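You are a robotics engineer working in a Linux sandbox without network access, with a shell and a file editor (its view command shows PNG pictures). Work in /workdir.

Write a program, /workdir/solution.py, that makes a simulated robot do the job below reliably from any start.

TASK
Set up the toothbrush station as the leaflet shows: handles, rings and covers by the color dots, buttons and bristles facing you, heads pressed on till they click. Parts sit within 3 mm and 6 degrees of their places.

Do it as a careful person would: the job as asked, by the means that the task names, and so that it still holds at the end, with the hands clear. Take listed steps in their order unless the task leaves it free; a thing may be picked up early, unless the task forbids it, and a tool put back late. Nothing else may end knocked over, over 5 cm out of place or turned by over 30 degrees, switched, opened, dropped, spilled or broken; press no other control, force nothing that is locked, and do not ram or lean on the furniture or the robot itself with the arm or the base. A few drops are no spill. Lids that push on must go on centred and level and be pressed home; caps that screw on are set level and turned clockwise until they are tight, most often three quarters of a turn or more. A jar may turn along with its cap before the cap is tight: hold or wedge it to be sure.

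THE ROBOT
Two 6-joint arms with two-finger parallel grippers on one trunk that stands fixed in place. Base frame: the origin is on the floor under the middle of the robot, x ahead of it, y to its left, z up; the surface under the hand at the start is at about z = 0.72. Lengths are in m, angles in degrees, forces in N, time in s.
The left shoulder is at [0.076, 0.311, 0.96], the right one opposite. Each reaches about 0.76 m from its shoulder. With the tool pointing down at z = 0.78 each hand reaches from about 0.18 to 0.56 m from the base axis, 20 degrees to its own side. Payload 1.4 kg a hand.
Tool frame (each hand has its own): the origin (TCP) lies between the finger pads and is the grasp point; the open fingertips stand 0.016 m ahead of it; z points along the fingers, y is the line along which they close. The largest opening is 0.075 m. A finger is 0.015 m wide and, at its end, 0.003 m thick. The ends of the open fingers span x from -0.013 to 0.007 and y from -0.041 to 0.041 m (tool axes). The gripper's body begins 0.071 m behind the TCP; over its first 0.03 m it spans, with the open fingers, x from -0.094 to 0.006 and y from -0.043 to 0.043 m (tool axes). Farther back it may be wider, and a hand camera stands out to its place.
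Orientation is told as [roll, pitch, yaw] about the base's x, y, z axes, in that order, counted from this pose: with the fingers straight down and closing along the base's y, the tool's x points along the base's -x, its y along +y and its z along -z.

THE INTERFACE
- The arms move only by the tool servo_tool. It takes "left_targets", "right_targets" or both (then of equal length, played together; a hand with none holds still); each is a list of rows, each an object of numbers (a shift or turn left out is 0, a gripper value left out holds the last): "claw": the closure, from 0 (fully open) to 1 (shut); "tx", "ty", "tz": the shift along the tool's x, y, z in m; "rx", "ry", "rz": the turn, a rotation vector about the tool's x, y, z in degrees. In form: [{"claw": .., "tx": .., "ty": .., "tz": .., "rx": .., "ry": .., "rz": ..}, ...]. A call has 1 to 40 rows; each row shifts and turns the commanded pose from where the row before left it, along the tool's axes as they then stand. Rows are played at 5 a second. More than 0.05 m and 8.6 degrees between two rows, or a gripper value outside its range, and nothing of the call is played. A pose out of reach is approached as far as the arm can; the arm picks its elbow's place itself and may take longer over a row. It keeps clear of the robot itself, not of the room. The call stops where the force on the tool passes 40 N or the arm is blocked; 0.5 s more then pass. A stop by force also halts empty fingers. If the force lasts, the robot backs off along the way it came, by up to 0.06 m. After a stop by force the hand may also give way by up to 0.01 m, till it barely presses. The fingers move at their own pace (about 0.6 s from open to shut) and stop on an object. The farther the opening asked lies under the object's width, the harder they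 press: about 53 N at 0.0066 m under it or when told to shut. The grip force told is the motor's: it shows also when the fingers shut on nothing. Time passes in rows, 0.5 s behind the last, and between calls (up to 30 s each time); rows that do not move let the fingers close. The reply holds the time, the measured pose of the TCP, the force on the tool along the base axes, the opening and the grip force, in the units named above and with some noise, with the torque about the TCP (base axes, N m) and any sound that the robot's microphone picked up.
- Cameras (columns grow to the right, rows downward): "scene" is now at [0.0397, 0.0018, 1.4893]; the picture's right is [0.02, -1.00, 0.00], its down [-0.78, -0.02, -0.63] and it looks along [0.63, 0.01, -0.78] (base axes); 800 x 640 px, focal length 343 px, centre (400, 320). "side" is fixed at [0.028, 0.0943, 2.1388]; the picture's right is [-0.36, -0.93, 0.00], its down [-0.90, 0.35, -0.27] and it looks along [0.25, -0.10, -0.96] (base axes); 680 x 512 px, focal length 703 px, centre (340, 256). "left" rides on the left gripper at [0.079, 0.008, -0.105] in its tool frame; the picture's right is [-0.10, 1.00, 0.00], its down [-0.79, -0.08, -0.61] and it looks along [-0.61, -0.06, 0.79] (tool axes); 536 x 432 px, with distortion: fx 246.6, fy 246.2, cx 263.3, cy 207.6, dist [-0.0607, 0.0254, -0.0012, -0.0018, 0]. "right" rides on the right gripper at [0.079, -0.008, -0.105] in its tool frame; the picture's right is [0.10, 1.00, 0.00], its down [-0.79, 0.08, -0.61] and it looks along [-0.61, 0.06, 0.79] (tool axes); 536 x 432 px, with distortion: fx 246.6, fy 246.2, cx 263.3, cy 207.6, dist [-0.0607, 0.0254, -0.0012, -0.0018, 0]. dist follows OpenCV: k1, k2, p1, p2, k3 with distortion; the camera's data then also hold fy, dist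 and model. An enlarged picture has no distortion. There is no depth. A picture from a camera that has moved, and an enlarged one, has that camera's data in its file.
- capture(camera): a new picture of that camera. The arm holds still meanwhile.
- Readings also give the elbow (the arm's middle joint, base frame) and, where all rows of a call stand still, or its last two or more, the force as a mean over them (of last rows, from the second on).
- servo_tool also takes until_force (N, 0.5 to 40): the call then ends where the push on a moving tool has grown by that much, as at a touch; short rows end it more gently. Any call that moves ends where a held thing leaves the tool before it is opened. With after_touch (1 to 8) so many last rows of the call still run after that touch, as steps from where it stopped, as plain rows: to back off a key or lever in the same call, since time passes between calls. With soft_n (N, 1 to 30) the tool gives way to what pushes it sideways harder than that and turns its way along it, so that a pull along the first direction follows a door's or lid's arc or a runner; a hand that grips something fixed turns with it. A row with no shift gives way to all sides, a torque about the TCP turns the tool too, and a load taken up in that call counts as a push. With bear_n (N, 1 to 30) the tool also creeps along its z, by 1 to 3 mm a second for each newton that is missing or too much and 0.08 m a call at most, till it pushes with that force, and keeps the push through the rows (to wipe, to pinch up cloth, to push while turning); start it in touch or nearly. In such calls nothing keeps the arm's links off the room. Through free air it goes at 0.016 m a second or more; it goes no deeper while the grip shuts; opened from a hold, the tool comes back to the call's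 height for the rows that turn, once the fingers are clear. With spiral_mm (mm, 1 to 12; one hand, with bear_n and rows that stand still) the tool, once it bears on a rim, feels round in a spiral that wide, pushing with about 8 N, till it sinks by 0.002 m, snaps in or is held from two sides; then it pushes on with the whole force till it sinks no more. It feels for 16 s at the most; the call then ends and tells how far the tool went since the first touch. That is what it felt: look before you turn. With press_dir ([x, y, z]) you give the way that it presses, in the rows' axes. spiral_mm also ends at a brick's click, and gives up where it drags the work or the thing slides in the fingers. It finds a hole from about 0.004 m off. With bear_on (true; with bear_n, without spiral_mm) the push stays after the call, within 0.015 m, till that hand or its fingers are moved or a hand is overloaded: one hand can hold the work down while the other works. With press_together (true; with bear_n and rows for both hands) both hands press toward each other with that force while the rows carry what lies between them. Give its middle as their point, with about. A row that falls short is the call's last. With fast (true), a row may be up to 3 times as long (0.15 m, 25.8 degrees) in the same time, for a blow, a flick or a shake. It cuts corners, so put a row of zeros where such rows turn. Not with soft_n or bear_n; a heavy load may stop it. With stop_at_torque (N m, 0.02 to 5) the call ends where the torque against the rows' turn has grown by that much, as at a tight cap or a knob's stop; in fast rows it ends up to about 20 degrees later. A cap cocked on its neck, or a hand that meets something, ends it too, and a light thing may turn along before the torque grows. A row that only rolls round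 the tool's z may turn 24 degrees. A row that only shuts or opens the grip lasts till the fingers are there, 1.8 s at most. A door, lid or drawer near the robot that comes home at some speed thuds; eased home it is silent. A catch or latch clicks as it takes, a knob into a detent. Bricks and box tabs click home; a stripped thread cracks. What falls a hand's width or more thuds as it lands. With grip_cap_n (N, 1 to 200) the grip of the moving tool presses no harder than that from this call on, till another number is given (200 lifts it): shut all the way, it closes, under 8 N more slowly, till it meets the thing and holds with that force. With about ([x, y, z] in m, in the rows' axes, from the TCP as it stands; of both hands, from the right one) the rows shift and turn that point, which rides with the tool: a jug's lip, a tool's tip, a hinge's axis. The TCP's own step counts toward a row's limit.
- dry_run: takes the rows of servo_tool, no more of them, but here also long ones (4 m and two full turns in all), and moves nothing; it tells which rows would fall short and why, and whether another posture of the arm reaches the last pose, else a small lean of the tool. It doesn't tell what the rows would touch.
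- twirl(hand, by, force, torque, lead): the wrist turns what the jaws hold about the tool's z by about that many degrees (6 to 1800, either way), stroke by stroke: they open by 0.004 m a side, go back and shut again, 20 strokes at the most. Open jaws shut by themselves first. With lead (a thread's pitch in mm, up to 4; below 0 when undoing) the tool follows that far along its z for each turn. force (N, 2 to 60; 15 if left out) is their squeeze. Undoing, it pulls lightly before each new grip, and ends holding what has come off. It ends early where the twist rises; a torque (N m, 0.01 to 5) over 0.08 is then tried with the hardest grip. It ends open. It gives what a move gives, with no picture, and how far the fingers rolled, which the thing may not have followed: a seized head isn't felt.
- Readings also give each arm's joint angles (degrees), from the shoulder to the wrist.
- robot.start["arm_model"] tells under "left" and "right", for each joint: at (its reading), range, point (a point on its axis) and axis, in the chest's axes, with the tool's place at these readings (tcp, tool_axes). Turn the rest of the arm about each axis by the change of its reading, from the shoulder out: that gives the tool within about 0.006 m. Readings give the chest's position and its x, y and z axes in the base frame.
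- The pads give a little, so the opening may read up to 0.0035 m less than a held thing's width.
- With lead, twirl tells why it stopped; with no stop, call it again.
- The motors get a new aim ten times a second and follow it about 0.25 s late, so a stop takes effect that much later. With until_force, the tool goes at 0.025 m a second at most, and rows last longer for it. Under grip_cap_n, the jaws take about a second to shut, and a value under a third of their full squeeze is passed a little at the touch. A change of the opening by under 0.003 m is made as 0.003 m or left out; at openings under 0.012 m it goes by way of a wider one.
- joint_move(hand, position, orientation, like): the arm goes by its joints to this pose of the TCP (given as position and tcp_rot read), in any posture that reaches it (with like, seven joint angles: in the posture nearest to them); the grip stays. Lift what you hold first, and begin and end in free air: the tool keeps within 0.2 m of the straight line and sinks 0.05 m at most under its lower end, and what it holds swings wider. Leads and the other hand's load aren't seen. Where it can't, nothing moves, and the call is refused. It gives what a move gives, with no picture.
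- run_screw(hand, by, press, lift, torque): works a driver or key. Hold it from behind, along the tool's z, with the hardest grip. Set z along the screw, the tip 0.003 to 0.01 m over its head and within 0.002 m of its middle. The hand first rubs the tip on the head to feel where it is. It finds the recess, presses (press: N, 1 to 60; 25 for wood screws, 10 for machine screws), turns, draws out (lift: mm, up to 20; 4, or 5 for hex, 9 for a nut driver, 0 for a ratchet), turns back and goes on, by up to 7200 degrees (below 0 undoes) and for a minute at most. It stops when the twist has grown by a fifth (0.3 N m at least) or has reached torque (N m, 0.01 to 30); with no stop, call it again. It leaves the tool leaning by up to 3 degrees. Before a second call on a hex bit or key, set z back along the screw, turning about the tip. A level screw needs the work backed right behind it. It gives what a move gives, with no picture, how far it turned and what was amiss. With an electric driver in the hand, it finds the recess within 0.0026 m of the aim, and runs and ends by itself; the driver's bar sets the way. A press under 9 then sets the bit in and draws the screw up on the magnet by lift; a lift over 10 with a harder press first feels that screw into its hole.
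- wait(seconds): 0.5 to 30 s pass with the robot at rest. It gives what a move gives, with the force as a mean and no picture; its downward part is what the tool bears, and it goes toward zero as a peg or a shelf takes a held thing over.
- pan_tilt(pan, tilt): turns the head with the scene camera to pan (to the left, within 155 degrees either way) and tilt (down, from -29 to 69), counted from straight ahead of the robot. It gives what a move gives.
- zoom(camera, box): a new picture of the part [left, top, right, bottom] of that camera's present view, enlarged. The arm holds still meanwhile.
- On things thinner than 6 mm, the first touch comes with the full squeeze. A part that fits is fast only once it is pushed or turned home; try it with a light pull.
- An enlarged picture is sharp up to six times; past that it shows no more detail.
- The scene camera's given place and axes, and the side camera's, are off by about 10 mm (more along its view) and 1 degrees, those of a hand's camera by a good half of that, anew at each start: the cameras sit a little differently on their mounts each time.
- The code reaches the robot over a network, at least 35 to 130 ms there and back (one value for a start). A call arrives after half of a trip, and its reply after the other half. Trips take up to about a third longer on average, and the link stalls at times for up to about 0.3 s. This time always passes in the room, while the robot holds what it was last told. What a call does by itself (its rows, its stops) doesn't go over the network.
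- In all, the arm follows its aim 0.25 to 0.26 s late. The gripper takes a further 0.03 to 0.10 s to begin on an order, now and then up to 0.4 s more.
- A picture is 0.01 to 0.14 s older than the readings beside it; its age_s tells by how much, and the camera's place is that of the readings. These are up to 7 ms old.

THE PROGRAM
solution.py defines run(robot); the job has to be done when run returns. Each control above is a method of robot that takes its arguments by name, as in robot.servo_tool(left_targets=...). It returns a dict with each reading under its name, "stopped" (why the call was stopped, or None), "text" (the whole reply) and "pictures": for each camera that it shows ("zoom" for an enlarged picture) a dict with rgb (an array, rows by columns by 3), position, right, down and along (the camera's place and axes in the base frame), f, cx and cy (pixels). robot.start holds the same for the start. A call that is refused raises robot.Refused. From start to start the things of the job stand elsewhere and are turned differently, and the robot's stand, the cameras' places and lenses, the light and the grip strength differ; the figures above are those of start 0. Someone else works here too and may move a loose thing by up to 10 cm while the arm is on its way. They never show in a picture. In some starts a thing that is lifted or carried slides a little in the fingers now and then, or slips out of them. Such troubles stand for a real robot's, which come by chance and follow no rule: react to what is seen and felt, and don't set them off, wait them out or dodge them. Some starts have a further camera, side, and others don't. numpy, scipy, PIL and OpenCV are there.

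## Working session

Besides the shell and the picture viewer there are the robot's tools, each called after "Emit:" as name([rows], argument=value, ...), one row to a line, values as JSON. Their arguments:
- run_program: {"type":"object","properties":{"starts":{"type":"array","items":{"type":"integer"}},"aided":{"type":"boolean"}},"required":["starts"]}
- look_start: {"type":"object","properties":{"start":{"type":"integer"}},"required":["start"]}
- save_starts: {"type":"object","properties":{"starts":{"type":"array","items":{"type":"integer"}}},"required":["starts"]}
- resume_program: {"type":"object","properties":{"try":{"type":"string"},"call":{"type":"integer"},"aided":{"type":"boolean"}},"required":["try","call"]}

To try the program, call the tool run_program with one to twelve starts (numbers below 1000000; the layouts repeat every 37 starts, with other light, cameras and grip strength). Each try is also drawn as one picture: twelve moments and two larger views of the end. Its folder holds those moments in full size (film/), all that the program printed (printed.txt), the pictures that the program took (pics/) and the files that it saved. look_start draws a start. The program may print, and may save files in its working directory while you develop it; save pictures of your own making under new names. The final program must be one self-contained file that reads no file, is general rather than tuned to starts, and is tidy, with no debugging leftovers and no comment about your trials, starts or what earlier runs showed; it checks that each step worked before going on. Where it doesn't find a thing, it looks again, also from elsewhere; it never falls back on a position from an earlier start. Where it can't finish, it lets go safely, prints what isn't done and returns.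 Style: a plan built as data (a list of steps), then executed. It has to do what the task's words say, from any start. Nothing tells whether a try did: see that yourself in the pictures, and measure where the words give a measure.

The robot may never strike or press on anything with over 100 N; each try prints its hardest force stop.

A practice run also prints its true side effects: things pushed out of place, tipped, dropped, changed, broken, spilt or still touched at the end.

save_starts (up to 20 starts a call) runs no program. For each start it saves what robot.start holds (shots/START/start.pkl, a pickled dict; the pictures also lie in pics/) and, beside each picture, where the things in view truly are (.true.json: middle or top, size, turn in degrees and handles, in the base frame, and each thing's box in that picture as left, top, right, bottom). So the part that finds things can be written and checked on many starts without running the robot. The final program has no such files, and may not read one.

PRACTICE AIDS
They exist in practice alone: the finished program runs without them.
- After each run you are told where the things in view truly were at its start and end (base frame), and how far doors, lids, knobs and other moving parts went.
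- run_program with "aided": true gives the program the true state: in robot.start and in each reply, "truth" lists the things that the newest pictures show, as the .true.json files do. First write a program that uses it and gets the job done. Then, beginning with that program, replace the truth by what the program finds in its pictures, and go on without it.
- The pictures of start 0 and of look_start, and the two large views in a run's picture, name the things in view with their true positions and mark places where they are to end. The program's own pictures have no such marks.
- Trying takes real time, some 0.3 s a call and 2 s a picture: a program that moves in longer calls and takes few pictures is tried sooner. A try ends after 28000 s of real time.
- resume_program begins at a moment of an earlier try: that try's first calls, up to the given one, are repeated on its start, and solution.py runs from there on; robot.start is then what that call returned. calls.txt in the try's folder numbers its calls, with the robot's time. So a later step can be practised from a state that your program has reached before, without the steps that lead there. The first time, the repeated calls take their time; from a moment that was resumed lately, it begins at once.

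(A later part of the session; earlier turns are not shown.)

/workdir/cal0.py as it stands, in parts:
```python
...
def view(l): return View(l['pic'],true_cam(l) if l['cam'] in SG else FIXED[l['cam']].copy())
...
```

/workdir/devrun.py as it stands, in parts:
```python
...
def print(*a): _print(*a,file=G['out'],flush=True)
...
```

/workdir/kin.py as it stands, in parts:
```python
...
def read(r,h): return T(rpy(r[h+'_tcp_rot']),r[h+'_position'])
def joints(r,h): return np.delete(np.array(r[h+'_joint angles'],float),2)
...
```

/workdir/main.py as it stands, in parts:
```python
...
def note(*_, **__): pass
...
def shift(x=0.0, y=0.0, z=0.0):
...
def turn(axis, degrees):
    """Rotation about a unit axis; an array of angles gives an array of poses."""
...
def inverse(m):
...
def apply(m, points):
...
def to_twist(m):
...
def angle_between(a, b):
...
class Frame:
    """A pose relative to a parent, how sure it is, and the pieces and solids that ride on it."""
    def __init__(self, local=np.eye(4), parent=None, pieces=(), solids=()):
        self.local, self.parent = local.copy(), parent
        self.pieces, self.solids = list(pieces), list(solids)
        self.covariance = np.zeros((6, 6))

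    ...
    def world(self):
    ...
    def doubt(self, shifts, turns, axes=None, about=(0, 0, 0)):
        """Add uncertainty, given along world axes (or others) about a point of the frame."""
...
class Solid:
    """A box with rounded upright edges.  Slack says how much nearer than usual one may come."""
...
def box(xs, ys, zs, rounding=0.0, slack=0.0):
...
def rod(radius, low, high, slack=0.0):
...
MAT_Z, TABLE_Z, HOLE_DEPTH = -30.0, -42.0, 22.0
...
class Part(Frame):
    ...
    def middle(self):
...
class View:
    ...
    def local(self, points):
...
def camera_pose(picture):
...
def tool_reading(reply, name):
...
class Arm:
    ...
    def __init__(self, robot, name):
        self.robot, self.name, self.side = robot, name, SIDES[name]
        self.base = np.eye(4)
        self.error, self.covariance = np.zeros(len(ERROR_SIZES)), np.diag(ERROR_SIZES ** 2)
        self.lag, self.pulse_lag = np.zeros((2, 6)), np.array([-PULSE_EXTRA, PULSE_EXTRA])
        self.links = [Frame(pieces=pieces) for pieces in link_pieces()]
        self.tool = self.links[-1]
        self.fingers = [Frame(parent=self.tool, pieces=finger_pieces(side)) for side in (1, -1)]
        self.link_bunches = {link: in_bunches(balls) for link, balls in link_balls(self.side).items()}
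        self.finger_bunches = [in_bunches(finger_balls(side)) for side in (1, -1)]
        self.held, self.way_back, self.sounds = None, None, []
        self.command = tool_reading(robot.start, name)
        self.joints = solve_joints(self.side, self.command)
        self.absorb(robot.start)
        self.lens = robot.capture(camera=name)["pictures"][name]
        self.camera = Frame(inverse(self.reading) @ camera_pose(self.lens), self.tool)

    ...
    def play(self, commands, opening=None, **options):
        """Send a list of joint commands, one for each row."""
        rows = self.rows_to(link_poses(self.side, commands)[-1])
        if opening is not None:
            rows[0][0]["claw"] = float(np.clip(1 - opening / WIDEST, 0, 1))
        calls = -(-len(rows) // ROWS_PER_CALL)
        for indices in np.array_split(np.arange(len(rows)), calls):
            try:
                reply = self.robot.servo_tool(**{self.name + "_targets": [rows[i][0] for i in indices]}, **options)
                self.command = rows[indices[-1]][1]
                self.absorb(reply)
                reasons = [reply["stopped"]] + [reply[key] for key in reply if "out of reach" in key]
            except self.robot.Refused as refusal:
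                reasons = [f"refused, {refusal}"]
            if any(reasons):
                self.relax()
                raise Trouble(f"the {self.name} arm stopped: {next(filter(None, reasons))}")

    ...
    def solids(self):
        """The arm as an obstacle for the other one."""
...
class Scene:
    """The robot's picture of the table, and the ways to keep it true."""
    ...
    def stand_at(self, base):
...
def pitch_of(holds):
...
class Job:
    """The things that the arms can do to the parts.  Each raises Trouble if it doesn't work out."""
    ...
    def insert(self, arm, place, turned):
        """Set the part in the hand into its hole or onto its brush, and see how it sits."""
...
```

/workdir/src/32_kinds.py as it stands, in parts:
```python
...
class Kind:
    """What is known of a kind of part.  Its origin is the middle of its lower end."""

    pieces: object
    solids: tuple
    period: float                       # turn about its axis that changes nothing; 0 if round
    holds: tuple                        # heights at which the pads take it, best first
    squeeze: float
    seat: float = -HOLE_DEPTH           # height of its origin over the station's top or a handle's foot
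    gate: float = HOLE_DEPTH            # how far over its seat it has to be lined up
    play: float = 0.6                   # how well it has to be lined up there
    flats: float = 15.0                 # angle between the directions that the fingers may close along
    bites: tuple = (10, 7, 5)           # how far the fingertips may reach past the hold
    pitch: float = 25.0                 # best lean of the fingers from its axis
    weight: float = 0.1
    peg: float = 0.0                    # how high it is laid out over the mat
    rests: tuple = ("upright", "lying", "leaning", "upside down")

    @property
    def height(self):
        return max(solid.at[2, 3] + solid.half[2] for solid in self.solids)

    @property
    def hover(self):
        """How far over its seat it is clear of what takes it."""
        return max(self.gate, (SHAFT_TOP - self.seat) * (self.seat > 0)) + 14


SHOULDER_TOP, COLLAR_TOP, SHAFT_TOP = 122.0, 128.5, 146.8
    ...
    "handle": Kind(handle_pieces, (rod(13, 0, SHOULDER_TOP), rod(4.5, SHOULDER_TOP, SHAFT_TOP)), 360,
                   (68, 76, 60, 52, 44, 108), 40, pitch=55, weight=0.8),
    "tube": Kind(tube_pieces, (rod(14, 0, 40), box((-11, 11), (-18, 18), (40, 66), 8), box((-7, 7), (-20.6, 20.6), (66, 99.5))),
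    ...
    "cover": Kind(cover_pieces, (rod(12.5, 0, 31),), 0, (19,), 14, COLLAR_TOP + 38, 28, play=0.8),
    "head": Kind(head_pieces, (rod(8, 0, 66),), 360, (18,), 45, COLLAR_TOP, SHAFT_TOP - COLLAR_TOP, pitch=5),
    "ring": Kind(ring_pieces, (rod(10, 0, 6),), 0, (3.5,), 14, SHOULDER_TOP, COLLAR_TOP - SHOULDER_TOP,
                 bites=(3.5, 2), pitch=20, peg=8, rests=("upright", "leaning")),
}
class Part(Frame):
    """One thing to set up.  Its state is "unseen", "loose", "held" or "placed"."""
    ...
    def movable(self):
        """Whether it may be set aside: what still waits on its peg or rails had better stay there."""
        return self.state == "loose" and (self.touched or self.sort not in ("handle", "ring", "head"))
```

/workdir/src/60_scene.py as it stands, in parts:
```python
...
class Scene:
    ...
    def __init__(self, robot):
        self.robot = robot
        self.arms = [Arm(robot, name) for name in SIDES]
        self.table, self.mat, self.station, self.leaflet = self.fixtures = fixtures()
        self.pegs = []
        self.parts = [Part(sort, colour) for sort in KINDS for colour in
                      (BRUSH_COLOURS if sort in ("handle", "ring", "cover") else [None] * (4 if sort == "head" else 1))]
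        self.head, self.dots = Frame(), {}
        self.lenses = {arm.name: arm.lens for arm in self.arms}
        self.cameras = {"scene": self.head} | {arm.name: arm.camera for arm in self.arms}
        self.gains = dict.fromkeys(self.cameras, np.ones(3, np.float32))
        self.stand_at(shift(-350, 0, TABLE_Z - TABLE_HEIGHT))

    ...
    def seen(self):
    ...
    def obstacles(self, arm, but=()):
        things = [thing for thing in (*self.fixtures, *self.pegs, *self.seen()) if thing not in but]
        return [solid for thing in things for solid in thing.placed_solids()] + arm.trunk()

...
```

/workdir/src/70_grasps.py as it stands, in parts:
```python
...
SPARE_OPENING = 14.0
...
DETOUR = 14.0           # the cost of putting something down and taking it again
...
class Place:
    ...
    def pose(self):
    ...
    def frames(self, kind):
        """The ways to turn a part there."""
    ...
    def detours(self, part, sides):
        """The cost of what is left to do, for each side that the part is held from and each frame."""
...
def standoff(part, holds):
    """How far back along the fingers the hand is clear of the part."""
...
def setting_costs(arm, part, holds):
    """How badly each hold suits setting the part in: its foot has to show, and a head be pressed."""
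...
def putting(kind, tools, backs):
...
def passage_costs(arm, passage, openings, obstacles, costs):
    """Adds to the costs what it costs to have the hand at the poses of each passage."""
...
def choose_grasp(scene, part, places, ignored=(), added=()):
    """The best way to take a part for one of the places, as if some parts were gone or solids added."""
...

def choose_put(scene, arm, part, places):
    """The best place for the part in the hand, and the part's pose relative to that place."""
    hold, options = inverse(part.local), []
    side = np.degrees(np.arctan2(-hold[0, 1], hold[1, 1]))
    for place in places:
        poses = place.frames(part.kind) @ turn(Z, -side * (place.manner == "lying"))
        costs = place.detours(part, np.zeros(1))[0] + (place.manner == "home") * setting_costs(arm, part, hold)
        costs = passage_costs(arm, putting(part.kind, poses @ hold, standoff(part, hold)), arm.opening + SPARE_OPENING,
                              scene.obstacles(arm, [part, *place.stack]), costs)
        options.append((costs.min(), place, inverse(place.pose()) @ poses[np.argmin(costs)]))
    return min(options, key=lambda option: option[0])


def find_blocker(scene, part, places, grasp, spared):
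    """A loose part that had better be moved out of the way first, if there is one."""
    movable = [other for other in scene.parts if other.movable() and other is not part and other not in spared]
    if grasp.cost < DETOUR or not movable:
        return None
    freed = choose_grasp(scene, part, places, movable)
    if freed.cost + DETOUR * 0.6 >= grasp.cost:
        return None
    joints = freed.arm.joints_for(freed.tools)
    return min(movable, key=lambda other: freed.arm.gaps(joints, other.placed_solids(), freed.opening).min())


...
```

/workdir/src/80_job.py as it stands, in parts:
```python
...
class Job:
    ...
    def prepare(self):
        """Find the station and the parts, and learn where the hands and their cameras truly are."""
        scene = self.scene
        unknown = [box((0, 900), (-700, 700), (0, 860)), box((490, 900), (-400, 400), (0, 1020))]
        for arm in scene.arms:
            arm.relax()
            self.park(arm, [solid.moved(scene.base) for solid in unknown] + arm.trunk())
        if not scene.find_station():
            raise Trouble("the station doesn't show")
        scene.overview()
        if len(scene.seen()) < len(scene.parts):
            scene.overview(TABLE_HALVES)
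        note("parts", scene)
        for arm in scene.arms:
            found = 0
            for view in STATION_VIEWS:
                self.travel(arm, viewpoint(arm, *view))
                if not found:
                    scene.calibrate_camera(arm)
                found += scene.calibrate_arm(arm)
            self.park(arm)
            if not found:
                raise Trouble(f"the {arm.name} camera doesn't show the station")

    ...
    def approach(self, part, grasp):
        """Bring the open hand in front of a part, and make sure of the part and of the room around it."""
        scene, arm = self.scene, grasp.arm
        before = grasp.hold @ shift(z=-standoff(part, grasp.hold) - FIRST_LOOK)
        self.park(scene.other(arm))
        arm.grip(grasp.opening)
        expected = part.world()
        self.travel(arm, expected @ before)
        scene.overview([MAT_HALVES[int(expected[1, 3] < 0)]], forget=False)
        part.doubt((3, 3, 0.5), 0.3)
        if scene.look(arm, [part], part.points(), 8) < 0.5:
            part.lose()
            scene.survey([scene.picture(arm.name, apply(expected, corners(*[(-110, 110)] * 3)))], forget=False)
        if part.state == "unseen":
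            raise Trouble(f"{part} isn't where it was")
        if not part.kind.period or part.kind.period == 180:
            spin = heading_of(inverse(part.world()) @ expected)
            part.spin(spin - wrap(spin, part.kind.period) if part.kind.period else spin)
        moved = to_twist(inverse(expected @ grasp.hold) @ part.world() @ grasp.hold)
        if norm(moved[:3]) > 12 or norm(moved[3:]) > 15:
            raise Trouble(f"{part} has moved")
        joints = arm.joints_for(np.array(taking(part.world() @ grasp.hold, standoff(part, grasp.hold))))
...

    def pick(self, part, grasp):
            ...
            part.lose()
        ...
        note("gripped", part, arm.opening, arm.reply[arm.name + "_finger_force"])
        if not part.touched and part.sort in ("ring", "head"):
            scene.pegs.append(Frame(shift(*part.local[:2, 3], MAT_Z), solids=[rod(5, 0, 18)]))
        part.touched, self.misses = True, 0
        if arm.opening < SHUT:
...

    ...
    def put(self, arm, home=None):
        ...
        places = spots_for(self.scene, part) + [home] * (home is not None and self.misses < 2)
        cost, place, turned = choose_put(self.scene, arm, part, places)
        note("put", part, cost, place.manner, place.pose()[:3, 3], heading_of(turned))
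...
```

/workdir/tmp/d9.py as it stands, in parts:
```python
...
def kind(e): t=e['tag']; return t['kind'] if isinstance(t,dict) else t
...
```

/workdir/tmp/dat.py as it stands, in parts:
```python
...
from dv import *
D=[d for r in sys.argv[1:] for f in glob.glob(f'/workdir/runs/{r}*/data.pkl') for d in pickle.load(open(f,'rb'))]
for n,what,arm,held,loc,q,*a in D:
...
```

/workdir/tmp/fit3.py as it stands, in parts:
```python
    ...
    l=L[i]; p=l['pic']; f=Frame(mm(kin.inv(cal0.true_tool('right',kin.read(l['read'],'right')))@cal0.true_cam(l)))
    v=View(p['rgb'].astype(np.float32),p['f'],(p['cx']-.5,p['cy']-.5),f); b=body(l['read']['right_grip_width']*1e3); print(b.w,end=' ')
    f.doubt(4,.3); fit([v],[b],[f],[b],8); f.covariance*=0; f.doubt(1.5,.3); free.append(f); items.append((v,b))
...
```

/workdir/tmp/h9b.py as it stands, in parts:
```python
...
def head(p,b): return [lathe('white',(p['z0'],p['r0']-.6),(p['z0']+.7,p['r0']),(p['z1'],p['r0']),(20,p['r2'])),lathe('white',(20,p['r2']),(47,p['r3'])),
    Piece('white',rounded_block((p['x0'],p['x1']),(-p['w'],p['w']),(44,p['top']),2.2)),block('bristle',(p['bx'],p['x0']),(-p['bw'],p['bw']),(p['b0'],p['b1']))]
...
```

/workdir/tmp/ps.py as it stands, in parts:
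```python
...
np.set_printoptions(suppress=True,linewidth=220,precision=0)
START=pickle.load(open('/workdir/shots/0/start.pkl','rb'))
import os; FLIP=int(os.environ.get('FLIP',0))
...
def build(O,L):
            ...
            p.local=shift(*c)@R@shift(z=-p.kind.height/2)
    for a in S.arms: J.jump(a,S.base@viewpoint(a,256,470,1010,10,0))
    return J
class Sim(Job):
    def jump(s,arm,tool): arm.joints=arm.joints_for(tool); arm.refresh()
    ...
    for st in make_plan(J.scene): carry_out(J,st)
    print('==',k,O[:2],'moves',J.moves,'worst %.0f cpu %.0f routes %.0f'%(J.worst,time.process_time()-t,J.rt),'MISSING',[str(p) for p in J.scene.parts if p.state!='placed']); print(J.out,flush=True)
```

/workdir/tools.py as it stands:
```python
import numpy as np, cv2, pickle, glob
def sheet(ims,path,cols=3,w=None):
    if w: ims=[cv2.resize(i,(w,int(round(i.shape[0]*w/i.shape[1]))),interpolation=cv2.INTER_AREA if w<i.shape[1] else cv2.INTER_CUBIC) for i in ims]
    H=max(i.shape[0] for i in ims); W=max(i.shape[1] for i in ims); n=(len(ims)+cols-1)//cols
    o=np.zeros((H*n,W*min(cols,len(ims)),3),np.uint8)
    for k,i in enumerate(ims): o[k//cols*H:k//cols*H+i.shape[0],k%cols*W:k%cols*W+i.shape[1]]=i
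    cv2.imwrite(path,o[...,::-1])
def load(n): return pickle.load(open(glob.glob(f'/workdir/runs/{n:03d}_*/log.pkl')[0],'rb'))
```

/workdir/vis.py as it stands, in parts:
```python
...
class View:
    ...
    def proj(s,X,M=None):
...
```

View /workdir/tmp/a.png

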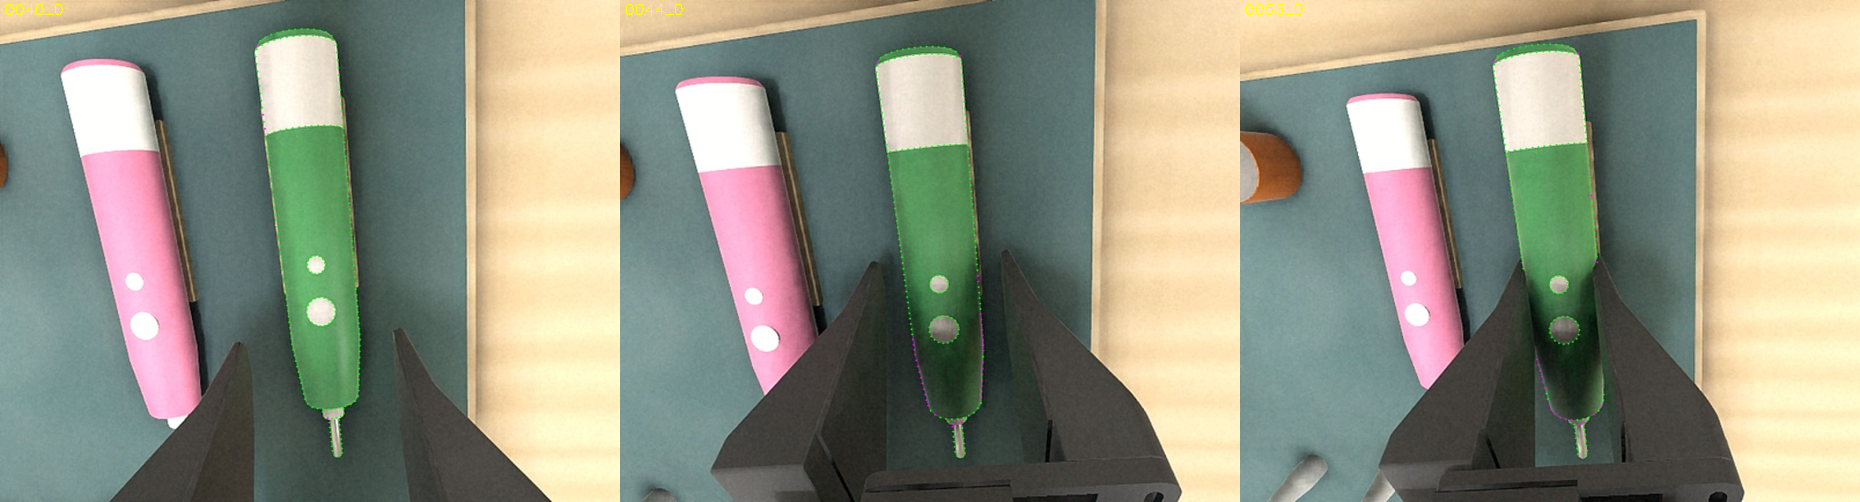

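```bash
cd /workdir && sed -n 1,40p cal0.py | cut -c1-200; python - <<'E'
import pickle,numpy as np
from tools import load
L=load(8)
for i,l in enumerate(L):
    if 'pic' in l: print(i,l.get('tag'),np.round(l['pic']['position'],2),end='; ')
E
```

```text
from vis import *
CAL={'left':([0.73,0.34,-4.49,-0.46,0.8,-1.],[0.11,0.05,-0.05,-0.59,-0.17,-0.52],[-0.08,0.19,-0.09,8.33,-1.52,7.49]),
'right':([-1.73,0.41,-8.69,-0.42,-0.56,0.37],[-0.28,0.24,0.2,2.99,-1.13,-3.53],[0.03,0.07,-0.06,-3.9,1.1,7.31])}
def true_tool(h,M):
    m,o,w=map(np.array,CAL[h]); W=T(rv(w[:3]*D),np.array([.4,-.02,.757])+w[3:]/1e3)@T(None,[-.4045,.0195,-.766])
    return inv(W)@fk(h,ik(h,M)+o)
def cmd_tool(h,M):
    m,o,w=map(np.array,CAL[h]); W=T(rv(w[:3]*D),np.array([.4,-.02,.757])+w[3:]/1e3)@T(None,[-.4045,.0195,-.766])
    return fk(h,ik(h,W@M)-o)
def dmount(h): m=np.array(CAL[h][0]); return ex(np.r_[m[:3]/1e3,m[3:]*D])
def true_cam(l):
    h=l['cam']; M=read(l['read'],h); return true_tool(h,M)@inv(M)@View(l['pic']).M0@dmount(h)

O0=np.array([.4045,-.0195,.766]); SHIFT=T(None,O0-[.4,-.02,.757])
import pickle
_C=pickle.load(open('/workdir/tmp/cams4.pkl','rb')); FIXED={'scene':SHIFT@_C[4][0],'side':SHIFT@_C[5][0]}
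def view(l): return View(l['pic'],true_cam(l) if l['cam'] in SG else FIXED[l['cam']].copy())
from dev import Rig,ori
class Rig0(Rig):
    def tool(s,h): return true_tool(h,read(s.last,h))
    def cam(s,c): return s.tool(c)@s.mount[c]@dmount(c) if c in SG else FIXED[c]
    def zoom_at(s,c,X,size,tag=''):
        p=s.r.start['pictures'][c]; x=tf(inv(s.cam(c)),X); u,v=View(p,s.cam(c)).proj(X)
        H,W=p['rgb'].shape[:2]; hw=min(W/2,p['f']*size/2/x[2]); hh=hw*H/W
        u=np.clip(u,hw,W-hw); v=np.clip(v,hh,H-hh)
        return s.zoom(c,[u-hw,v-hh,u+hw,v+hh],tag)
    def look(s,h,X,d,el,az,up=20,roll=0): return s.lookat(h,X,d,el,az,up,roll)@s.mount[h]@inv(s.mount[h]@dmount(h))
    def tgo(s,h,M,**kw): return s.go(h,cmd_tool(h,M),**kw)
    def tjgo(s,h,M,**kw): return s.jgo(h,cmd_tool(h,M),**kw)
    def settle(s,h,M,n=5,tol=.0012):
        qt=ik(h,cmd_tool(h,M))
        for k in range(n):
            e=qt-ik(h,read(s.last,h))
            if np.linalg.norm((s.tool(h)-M)[:3,3])<tol: break
            qc=ik(h,s.C[h]); q=ik(h,read(s.last,h)); band=np.array([.35,1.2,1.,.9,.8,.7])
            c=np.where(abs(e)>.12,np.where(np.sign(e)*(qc-q)>band*.6,qc+e*.9,qt+np.sign(e)*band*.9),qc)
            s.send(h,[fk(h,c)])
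        print('settled',k,((s.tool(h)-M)[:3,3]*1e3).round(1))
0 start [0.04 0.   1.49]; 1 start [ 0.19 -0.46  1.09]; 2 start [0.18 0.48 1.12]; 3 start [0.03 0.09 2.14]; 4 wide [ 0.34 -0.21  0.86]; 5 h1 [ 0.34 -0.21  0.86]; 6 green_ring [ 0.34 -0.21  0.86]; 7 yellow_cover [ 0.34 -0.21  0.86]; 8 teal_cup [ 0.34 -0.21  0.86]; 9 wide [ 0.49 -0.4   0.87]; 10 h2 [ 0.49 -0.4   0.87]; 11 green_ring [ 0.49 -0.4   0.87]; 12 teal_cup [ 0.49 -0.4   0.87]; 13 purple_case [ 0.49 -0.4   0.87]; 14 wide [ 0.47 -0.21  0.94]; 15 h1 [ 0.47 -0.21  0.94]; 16 pink_ring [ 0.47 -0.21  0.94]; 17 teal_cup [ 0.47 -0.21  0.94]; 18 yellow_cover [ 0.47 -0.21  0.94]; 19 wide [ 0.39 -0.46  0.88]; 20 yellow_handle [ 0.39 -0.46  0.88]; 21 blue_handle [ 0.39 -0.46  0.88]; 22 tip [ 0.39 -0.46  0.88]; 23 foot [ 0.39 -0.46  0.88]; 24 wide [ 0.42 -0.32  0.93]; 25 yellow_handle [ 0.42 -0.32  0.93]; 26 tip [ 0.42 -0.32  0.93]; 27 wide [ 0.37 -0.12  0.87]; 28 teal_cup [ 0.37 -0.12  0.87]; 29 purple_case [ 0.37 -0.12  0.87]; 30 wide [ 0.48 -0.16  0.91]; 31 purple_case [ 0.48 -0.16  0.91]; 32 wide [ 0.22 -0.3   0.88]; 33 red_timer [ 0.22 -0.3   0.88]; 34 st [ 0.22 -0.3   0.88]; 35 ring_pre [ 0.46 -0.19  0.82]; 36 ring_at [ 0.46 -0.2   0.79]; 37 ring_held [ 0.45 -0.2   0.86]; 38 ring_under [0.47 0.18 0.9 ]; 39 ring_under [0.47 0.18 0.9 ]; 40 ring_under [0.54 0.16 0.94]; 41 ring_under [0.54 0.16 0.94]; 42 cover_pre [ 0.41 -0.31  0.85]; 43 cover_at [ 0.41 -0.31  0.83]; 44 cover_held [ 0.41 -0.31  0.92]; 45 cover_under [0.51 0.18 0.91]; 46 cover_under [0.51 0.18 0.91]; 47 cover_under [0.52 0.19 0.97]; 48 cover_under [0.52 0.19 0.97]; 49 head_pre [ 0.4  -0.2   0.86]; 50 head_at [ 0.4  -0.2   0.83]; 51 head_held [ 0.4 -0.2  0.9]; 52 head_under [0.5  0.19 0.9 ]; 53 head_under [0.5  0.19 0.9 ]; 54 head_under [0.52 0.19 0.93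]; 55 head_under [0.52 0.19 0.93]; 56 fing0 [0.43 0.17 0.97]; 57 fing0 [0.57 0.14 0.94]; 58 fing0 [0.04 0.   1.49]; 59 fing0 [0.43 0.14 0.97]; 60 fing0 [0.04 0.   1.49]; 61 fing0 [0.42 0.2  0.95]; 62 fing0 [0.04 0.   1.49]; 63 fing0 [0.52 0.14 0.9 ]; 64 fing0 [0.04 0.   1.49]; 65 fing1 [0.43 0.17 0.95]; 66 fing1 [0.55 0.14 0.89]; 67 fing1 [0.04 0.   1.49]; 68 fing1 [0.44 0.14 0.93]; 69 fing1 [0.04 0.   1.49]; 70 fing1 [0.41 0.2  0.95]; 71 fing1 [0.04 0.   1.49]; 72 fing1 [0.55 0.14 0.92]; 73 fing1 [0.04 0.   1.49]; 
```

```bash
cd /workdir && python - <<'E'
import numpy as np,cv2,cal0
from tools import load,sheet
L=load(8); ims=[]
for i in (20,25,33):
    v=cal0.view(L[i]); im=L[i]['pic']['rgb'].copy(); im=cv2.resize(im,None,fx=1.5,fy=1.5,interpolation=cv2.INTER_CUBIC)
    for y0 in (-340.5,-274):
      for s in (1,-1):
        P=np.array([[x,y0+s*y,z] for x,y,z in [(0,15,-30),(0,15,-26),(-60,15,-26),(-60,15,-30)]])
        U=np.array([v.proj((p+(2.5,-.5,-4))/1e3) for p in P]); cv2.polylines(im,[np.round((U+.5)*1.5*8).astype(np.int32)],True,(255,0,0),1,cv2.LINE_AA,3)
    ims.append(im)
sheet(ims,'tmp/a.png',3,640)
E
```

```text
(no output)
```

View /workdir/tmp/a.png

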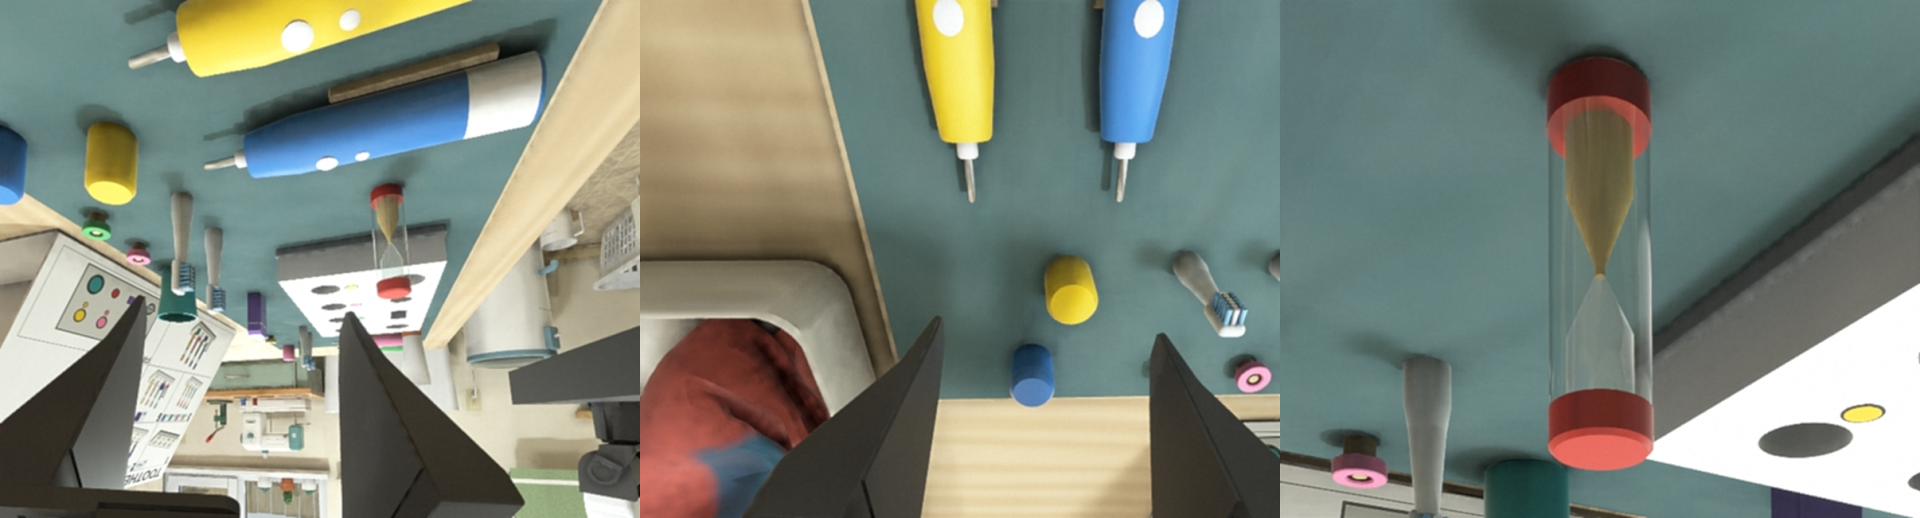

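```bash
cd /workdir && python - <<'E'
def sub(path,a,b):
    s=open(path).read(); assert s.count(a)==1,(path,a,s.count(a)); open(path,'w').write(s.replace(a,b))
k='src/32_kinds.py'
sub(k,'''    peg: float = 0.0                    # how high it is laid out over the mat
''','''    stand: Solid = None                 # the rails or the peg that it is laid out on
    peg: float = 0.0                    # how high that holds it over the mat
''')
sub(k,'''40, pitch=55, weight=0.8),''','''40, pitch=55, weight=0.8, stand=box((10, 85), (-26, 26), (0, 4), slack=7)),''')
sub(k,'''SHAFT_TOP - COLLAR_TOP, pitch=5),''','''SHAFT_TOP - COLLAR_TOP,
                 pitch=5, stand=rod(3, 0, 15, slack=4)),''')
sub(k,'''pitch=20, peg=8,''','''pitch=20, stand=rod(5, 0, 14, slack=4), peg=8,''')
sub(k,'''(self.touched or self.sort not in ("handle", "ring", "head"))''','''(self.touched or self.kind.stand is None)''')
sc='src/60_scene.py'
sub(sc,'self.pegs = []','self.stands = []')
sub(sc,'*self.pegs','*self.stands')
j='src/80_job.py'
sub(j,'''        if not part.touched and part.sort in ("ring", "head"):
            scene.pegs.append(Frame(shift(*part.local[:2, 3], MAT_Z), solids=[rod(5, 0, 18)]))
''','')
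sub(j,'''        note("parts", scene)
''','''        scene.stands = [Frame(shift(*part.local[:2, 3], MAT_Z), solids=[part.kind.stand])
                        for part in scene.seen() if part.kind.stand]
        note("parts", scene)
''')
sub(j,'part.doubt((3, 3, 0.5), 0.3)','part.doubt((3, 3, 0.5 + part.kind.peg / 2), 0.3)')
sub(j,'''choose_put(self.scene, arm, part, places)''','''choose_put(self.scene, arm, places, home)''')
g='src/70_grasps.py'
s=open(g).read()
a=s.index('def choose_put'); b=s.index('def find_blocker')
s=s[:a]+'''def choose_put(scene, arm, places, home):
    """The best place for the part in the hand, and the part's pose relative to that place.

    Of spots aside, that one is best from where the part gets to its home most easily.
    """
    part, options = arm.held, []
    hold = inverse(part.local)
    side = np.degrees(np.arctan2(-hold[0, 1], hold[1, 1]))
    for place in places:
        poses = place.frames(part.kind) @ turn(Z, -side * (place.manner == "lying"))
        costs = place.detours(part, np.zeros(1))[0] + (place.manner == "home") * setting_costs(arm, part, hold)
        costs = passage_costs(arm, putting(part.kind, poses @ hold, standoff(part, hold)), arm.opening + SPARE_OPENING,
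                              scene.obstacles(arm, [part, *place.stack]), costs)
        options.append((costs.min(), place, inverse(place.pose()) @ poses[np.argmin(costs)]))
    options.sort(key=lambda option: option[0])
    if home is None or options[0][1] is home:
        return options[0]

    def with_sequel(option):
        cost, place, turned = option
        there = Part(part.sort, part.colour)
        there.local = place.pose() @ turned
        return cost + min(choose_grasp(scene, there, [home], [part]).cost, 2 * DETOUR)
    return min([option for option in options if option[1] is not home][:5], key=with_sequel)


'''+s[b:]
open(g,'w').write(s)
sub('tmp/ps.py',"    for a in S.arms: J.jump(","    S.stands=[Frame(shift(*p.local[:2,3],MAT_Z),solids=[p.kind.stand]) for p in S.parts if p.kind.stand]\n    for a in S.arms: J.jump(")
E
python build.py; (python tmp/ps.py 0 2 3 5 7 10 > tmp/o1.txt 2>&1 & FLIP=180 python tmp/ps.py 4 5 7 11 1 > tmp/o2.txt 2>&1; wait); cat tmp/o1.txt tmp/o2.txt
```

```text
== 0 [407. -20.] moves 20 worst 14 cpu 17 routes 10 MISSING []
 pink_handle[l 13 p65 s-0] blue_handle[r 14 p65 s-0] floss[r 13 p30 s90]
== 2 [357. -20.] moves 20 worst 15 cpu 22 routes 15 MISSING []
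 green_handle[l 6 p70 s-0] yellow_handle[r 7 p70 s-0] (route 10 11) pink_handle[l 14 p65 s-0] (route 10 9) blue_handle[r 15 p65 s-0] floss[r 11 p30 s90] tube[l 13 p10 s90]
== 3 [357. -20.] moves 21 worst 16 cpu 23 routes 15 MISSING []
 green_handle[l 6 p70 s-0] yellow_handle[r 7 p70 s-0] (route 10 11) pink_handle[l 14 p65 s-0] blue_handle[r 15 p65 s-0] floss[l 16 p20 s-0]>u[-75. 540.] floss[l 8 p20 s90] tube[l 11 p20 s-90] cup[l 7 p55 s75]
== 5 [357.  30.] moves 22 worst 27 cpu 28 routes 18 MISSING []
 floss[l 16 p10 s180]>u[  0. 540.] timer[r 27 p75 s-0]>u[ -75. -540.] green_handle[l 6 p70 s-0] (route 10 13) yellow_handle[r 6 p70 s-0] (route 10 11) pink_handle[l 19 p70 s-15] blue_handle[r 15 p65 s-0] pink_cover[l 16 p80 s-15] floss[l 9 p20 s90] tube[l 9 p65 s-90]
== 7 [357. -70.] moves 21 worst 39 cpu 25 routes 15 MISSING []
 floss[r 16 p10 s90]>u[ -75. -540.] green_handle[l 7 p70 s-0] (route 10 11) yellow_handle[r 9 p65 s-0] pink_handle[l 18 p75 s-15] blue_handle[r 15 p65 s-0] yellow_ring[l 6 p30 s-15] blue_cover[r 39 p-70 s-165] floss[r 8 p20 s90] tube[l 10 p50 s-90] cup[l 7 p50 s-75]
== 10 [307. -70.] moves 25 worst 31 cpu 35 routes 14 MISSING []
 green_handle[l 22 p70 s-0]>u[ 75. 540.] yellow_handle[r 20 p70 s-0]>u[ -75. -540.] pink_handle[l 31 p70 s-15]>u[ 75. 540.] blue_handle[r 22 p75 s-0]>u[ -75. -540.] yellow_ring[r 12 p40 s60] floss[l 16 p20 s180]>u[  0. 540.] floss[l 8 p20 s90] cup[r 9 p10 s105] timer[r 7 p50 s-135]
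== 4 [407. -20.] moves 20 worst 16 cpu 18 routes 11 MISSING []
 pink_handle[l 13 p65 s-0] blue_handle[r 14 p65 s-0] pink_cover[l 16 p75 s-15] floss[r 7 p50 s-0]
== 5 [357.  30.] moves 22 worst 27 cpu 26 routes 17 MISSING []
 floss[l 16 p10 s-0]>u[  0. 540.] timer[r 27 p75 s-0]>u[ -75. -540.] green_handle[l 6 p70 s-0] (route 10 13) yellow_handle[r 6 p70 s-0] (route 10 11) pink_handle[l 19 p70 s-15] blue_handle[r 15 p65 s-0] pink_cover[l 10 p70 s-0] floss[l 9 p20 s-90] tube[l 9 p65 s90]
== 7 [357. -70.] moves 22 worst 55 cpu 23 routes 14 MISSING []
 floss[r 16 p10 s-90]>u[ -75. -540.] green_handle[l 7 p70 s-0] (route 10 11) yellow_handle[r 9 p65 s-0] pink_handle[l 18 p75 s-15] blue_handle[r 15 p65 s-0] yellow_ring[l 6 p30 s-15] blue_cover[r 55 p110 s-15]>l[ -75. -462.] blue_cover[r 7 p60 s-15] floss[r 8 p20 s-90] tube[l 10 p50 s90] cup[l 7 p50 s105]
== 11 [357. -70.] moves 21 worst 17 cpu 26 routes 16 MISSING []
 green_handle[l 7 p70 s-0] yellow_handle[r 9 p65 s-0] (route 10 9) pink_handle[l 14 p65 s-0] (route 10 9) blue_handle[r 15 p65 s-0] pink_cover[l 10 p70 s-0] floss[l 17 p40 s180]>u[  0. 462.] floss[l 8 p20 s90] tube[r 11 p20 s-90]
== 1 [307. -20.] moves 24 worst 24 cpu 32 routes 13 MISSING []
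 green_handle[l 21 p70 s-0]>u[ 75. 540.] yellow_handle[r 21 p70 s-0]>u[ -75. -540.] pink_handle[l 24 p70 s-0]>u[-75. 540.] blue_handle[r 24 p70 s-0]>u[ -75. -540.] floss[r 8 p20 s-90] tube[l 13 p10 s-90] cup[r 12 p55 s15] timer[r 7 p50 s120]
```

```bash
cd /workdir && cat > devrun.py <<'E'
"""dev: logging around main.py"""
import sys,os,time,pickle,traceback,resource; sys.path.insert(0,'/workdir')
import importlib.util
def _load(path):
    spec=importlib.util.spec_from_file_location('main',path); mod=importlib.util.module_from_spec(spec); sys.modules['main']=mod; spec.loader.exec_module(mod); return mod
import main as m
from main import *
np.set_printoptions(suppress=True,linewidth=220,precision=1)
class Spy:
    def __init__(s,robot,n=0): s.robot=robot; s.start=robot.start; s.Refused=robot.Refused; s.n=n; s.t=0; s.truth={}; s.log=[]; s.pics={}
    def __getattr__(s,name):
        if name.startswith('__'): raise AttributeError(name)
        f=getattr(s.robot,name)
        def call(**kw):
            try: r=f(**kw)
            except s.Refused as e: s.n+=1; print(f'{s.n:4d} {s.t:5.0f}s REFUSED',name,str(e)[:200]); raise
            s.n+=1; s.t=r.get('time_s',s.t)
            for t in r.pop('truth',[]) or []: s.truth[t['name']]=dict(t,n=s.n)
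            if name=='zoom':
                os.makedirs('raw',exist_ok=True); cv2.imwrite(f'raw/{s.n:04d}.jpg',r['pictures']['zoom']['rgb'][...,::-1],[cv2.IMWRITE_JPEG_QUALITY,95,cv2.IMWRITE_JPEG_SAMPLING_FACTOR,cv2.IMWRITE_JPEG_SAMPLING_FACTOR_444])
            if r.get('heard') or r.get('stopped'): print(f'{s.n:4d} {s.t:5.0f}s EVENT heard:',r.get('heard'),'stopped:',r.get('stopped'),'widths',r.get('left_grip_width'),r.get('right_grip_width'))
            s.log.append((s.n,name,{k:v for k,v in kw.items() if 'targets' not in k},{k:v for k,v in r.items() if k not in('pictures','text')}))
            return r
        return call
G=dict(spy=None,job=None,out=None,data=[],looks=[])
_print=print
def print(*a): _print(*a,file=G['out'],flush=True)
def f(x):
    if isinstance(x,np.ndarray): return np.array2string(x,precision=1,floatmode='fixed').replace('  ',' ').replace('[ ','[')
    if isinstance(x,(float,np.floating)): return '%.1f'%x
    if isinstance(x,Arm): return x.name
    if isinstance(x,Part): return str(x)[4:]
    return str(x)
def nm(b,S=None):
    S=S or G['job'].scene
    return f(b) if isinstance(b,Part) else 'st' if b is S.station else 'mat' if b is S.mat else 'tool' if any(b is a.tool for a in S.arms) else '?'
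ARM=('error','covariance','lag','pulse_lag','command','joints','opening','reading','way_back')
def snapshot(S):
    holders=[None]+[a.tool for a in S.arms]+S.parts
    return pickle.loads(pickle.dumps(dict(base=S.base,head=S.head.local,leaflet=S.leaflet.local,dots=S.dots,gains=S.gains,stands=[(x.local,x.solids[0].__dict__) for x in S.stands],
        lenses={k:{**{a:b for a,b in v.items() if a!='rgb'},'shape':v['rgb'].shape} for k,v in S.lenses.items()},
        arms=[dict({k:getattr(a,k) for k in ARM},camera=a.camera.local,held=S.parts.index(a.held) if a.held else None,reply={k:v for k,v in a.reply.items() if k not in('pictures','text')}) for a in S.arms],
        parts=[(p.colour,p.state,p.touched,[h is p.parent for h in holders].index(True),p.local,p.covariance) for p in S.parts])))
class Still:
    Refused=KeyError
    def __init__(s,start): s.start=start
    def capture(s,camera): return {'pictures':{camera:s.start['pictures'][camera]}}
def restore(d,robot=None):
    job=Job(Still(pickle.load(open('/workdir/shots/0/start.pkl','rb')))); S=job.scene; S.robot=robot
    S.head.local,S.leaflet.local,S.dots,S.gains=d['head'],d['leaflet'],d['dots'],d['gains']; S.stands=[Frame(l,solids=[Solid(**x)]) for l,x in d['stands']]
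    S.lenses={k:dict(v,rgb=np.zeros(v['shape'],np.uint8)) for k,v in d['lenses'].items()}
    holders=[None]+[a.tool for a in S.arms]+S.parts
    for p,(c,st,t,par,l,cov) in zip(S.parts,d['parts']): p.colour,p.state,p.touched,p.parent,p.local,p.covariance=c,st,t,holders[par],l,cov
    for a,x in zip(S.arms,d['arms']):
        for k in ARM: setattr(a,k,x[k])
        a.camera.local,a.held,a.reply,a.robot=x['camera'],None if x['held'] is None else S.parts[x['held']],x['reply'],robot
    S.stand_at(d['base']); return job
def record(kind,S,views,**more):
    spy=G['spy']; cams={id(c):k for k,c in S.cameras.items()}
    G['looks'].append(dict(more,kind=kind,n=spy.n,views=[(v.n,cams[id(v.frame)],v.focal,v.centre) for v in views],state=snapshot(S),truth=dict(spy.truth)))
def note(tag,*a):
    spy=G['spy']; head=f'{spy.n:4d} {spy.t:5.0f}s'
    if not isinstance(tag,str): return
    if tag=='looking':
        S,arm,views,parts,marks,reach=a; record('look',S,views,arm=S.arms.index(arm),parts=[S.parts.index(p) for p in parts],marks=[S.parts.index(p) for p in marks],reach=reach)
    elif tag=='look':
        views,targets,bodies,shares,free,before=a
        txt=' '.join(f'{nm(b)} {s:.2f}/{l:.0f}' for b,(s,l) in shares.items() if l>15 or b in free)
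        txt+=' | '+' '.join(f'{nm(fr)} {f(to_twist(inverse(b[0])@fr.local))}' for fr,b in zip(free,before))
        print(head,'  look',txt)
    elif tag=='survey':
        S,views,gone,missing=a
        if missing:
            record('survey',S,views,missing=[S.parts.index(p) for p in missing])
            if len(missing)<15: print(head,'SURVEY','; '.join(f(p)+(f' gone from {apply((gone[p][0].world() if gone[p][0] else np.eye(4))@gone[p][1],Z*p.kind.height/2).round()}' if p in gone else '')+(f' at {p.middle().round()} tilt {angle_between(p.local[:3,2],Z):.0f}' if p.state!='unseen' else ' UNSEEN') for p in missing))
    elif tag=='settle': print(head,'    settle',f(a[0]),np.round(a[1],2).tolist())
    elif tag=='camera': print(head,'camera',a[0].name,f(to_twist(inverse(a[0].camera.local)@MOUNT(a[0]))),[round(float(s),2) for d in a[1] for s,_ in d.values()])
    elif tag=='parts':
        print(head,'base',f(to_twist(inverse(a[0].base))),'parts','; '.join(f'{f(p)} '+(f'{p.middle().round().astype(int).tolist()}'+(f' tilt {angle_between(p.local[:3,2],Z):.0f}' if p.local[2,2]<.99 else '') if p.state!='unseen' else 'UNSEEN') for p in a[0].parts if not p.kind.stand or p.state=='unseen'))
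    elif tag=='grasp':
        p,g,b=a; h=g.hold
        print(head,'GRASP',f(p),'NONE' if h is None else g.arm.name+' cost %.1f pitch %.0f side %.0f z %.0f open %.0f'%(g.cost,pitch_of(h),np.degrees(np.arctan2(-h[0,1],h[1,1])),h[2,3],g.opening),f'BLOCKED by {b}' if b else '','cpu %.0f'%time.process_time())
    elif tag=='data': G['data'].append((spy.n,a[0],a[1].name,a[1].held and a[1].held.sort,a[1].held and a[1].held.local,a[1].joints.copy(),*a[2:]))
    elif tag=='trouble': print(head,'TROUBLE',a[0])
    elif tag=='placed': print(head,tag,*[f(x) for x in a]); truth(a[0])
    else: print(head,tag,*[f(x) for x in a])
def MOUNT(arm):
    s=G['spy'].start; return inverse(tool_reading(s,arm.name))@camera_pose(s['pictures'][arm.name]) if arm.name in s.get('pictures',{}) else arm.camera.local
def save(label=''):
    job,spy=G['job'],G['spy']; os.makedirs('states',exist_ok=True)
    pickle.dump(snapshot(job.scene),open(f'states/{spy.n:04d}.pkl','wb')); print(f'{spy.n:4d} {spy.t:5.0f}s == saved',label)
def begin(robot,state=None):
    G['out']=open('log.txt','w'); m.note=note; spy=G['spy']=Spy(robot,int(os.path.basename(state)[:4]) if state else 0)
    vo=Scene.view_of
    def view_of(s,c,p): v=vo(s,c,p); v.n=spy.n; return v
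    Scene.view_of=view_of
    job=G['job']=restore(pickle.load(open(state,'rb')),spy) if state else Job(spy)
    return job
def end():
    pickle.dump(G['data'],open('data.pkl','wb')); pickle.dump(G['looks'],open('looks.pkl','wb'))
    pickle.dump(G['spy'].log,open('calls.pkl','wb')); print('cpu %.0f mem %.0f'%(time.process_time(),resource.getrusage(0).ru_maxrss/1e3))
def truth(part):
    for n,t in G['spy'].truth.items():
        if (part.sort in n or part.sort=='floss' and 'case' in n) and (part.sort=='head' or (part.colour or '') in n) and t['n']>G['spy'].n-3: print('      truth',n,t['n'],t['centre'],t['yaw'],t['tilt'])
def whole(robot,state=None):
    """main.run with logging; with a state it goes on from there"""
    job=begin(robot,state); m.Job=lambda r:job
    if state: job.prepare=lambda:None
    co=m.carry_out
    def carry_out(j,step):
        if step.part.state!='placed': save(f(step.part)+(' aside' if step.home is None else ''))
        co(j,step)
    m.carry_out=carry_out
    try: m.run(G['spy'])
    except Exception: print(traceback.format_exc()); _print('CRASH',traceback.format_exc()[-400:])
    finally: end()
E
cat > solution.py <<'E'
import sys; sys.path.insert(0,'/workdir')
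import devrun
def run(robot):
    devrun.whole(robot)
E
python - <<'E'
import sys; sys.path.insert(0,'/workdir')
import devrun as d, pickle
j=d.Job(d.Still(pickle.load(open('/workdir/shots/0/start.pkl','rb')))); s=d.snapshot(j.scene); j2=d.restore(s); print(len(pickle.dumps(s)))
E
```

```text
21922
```

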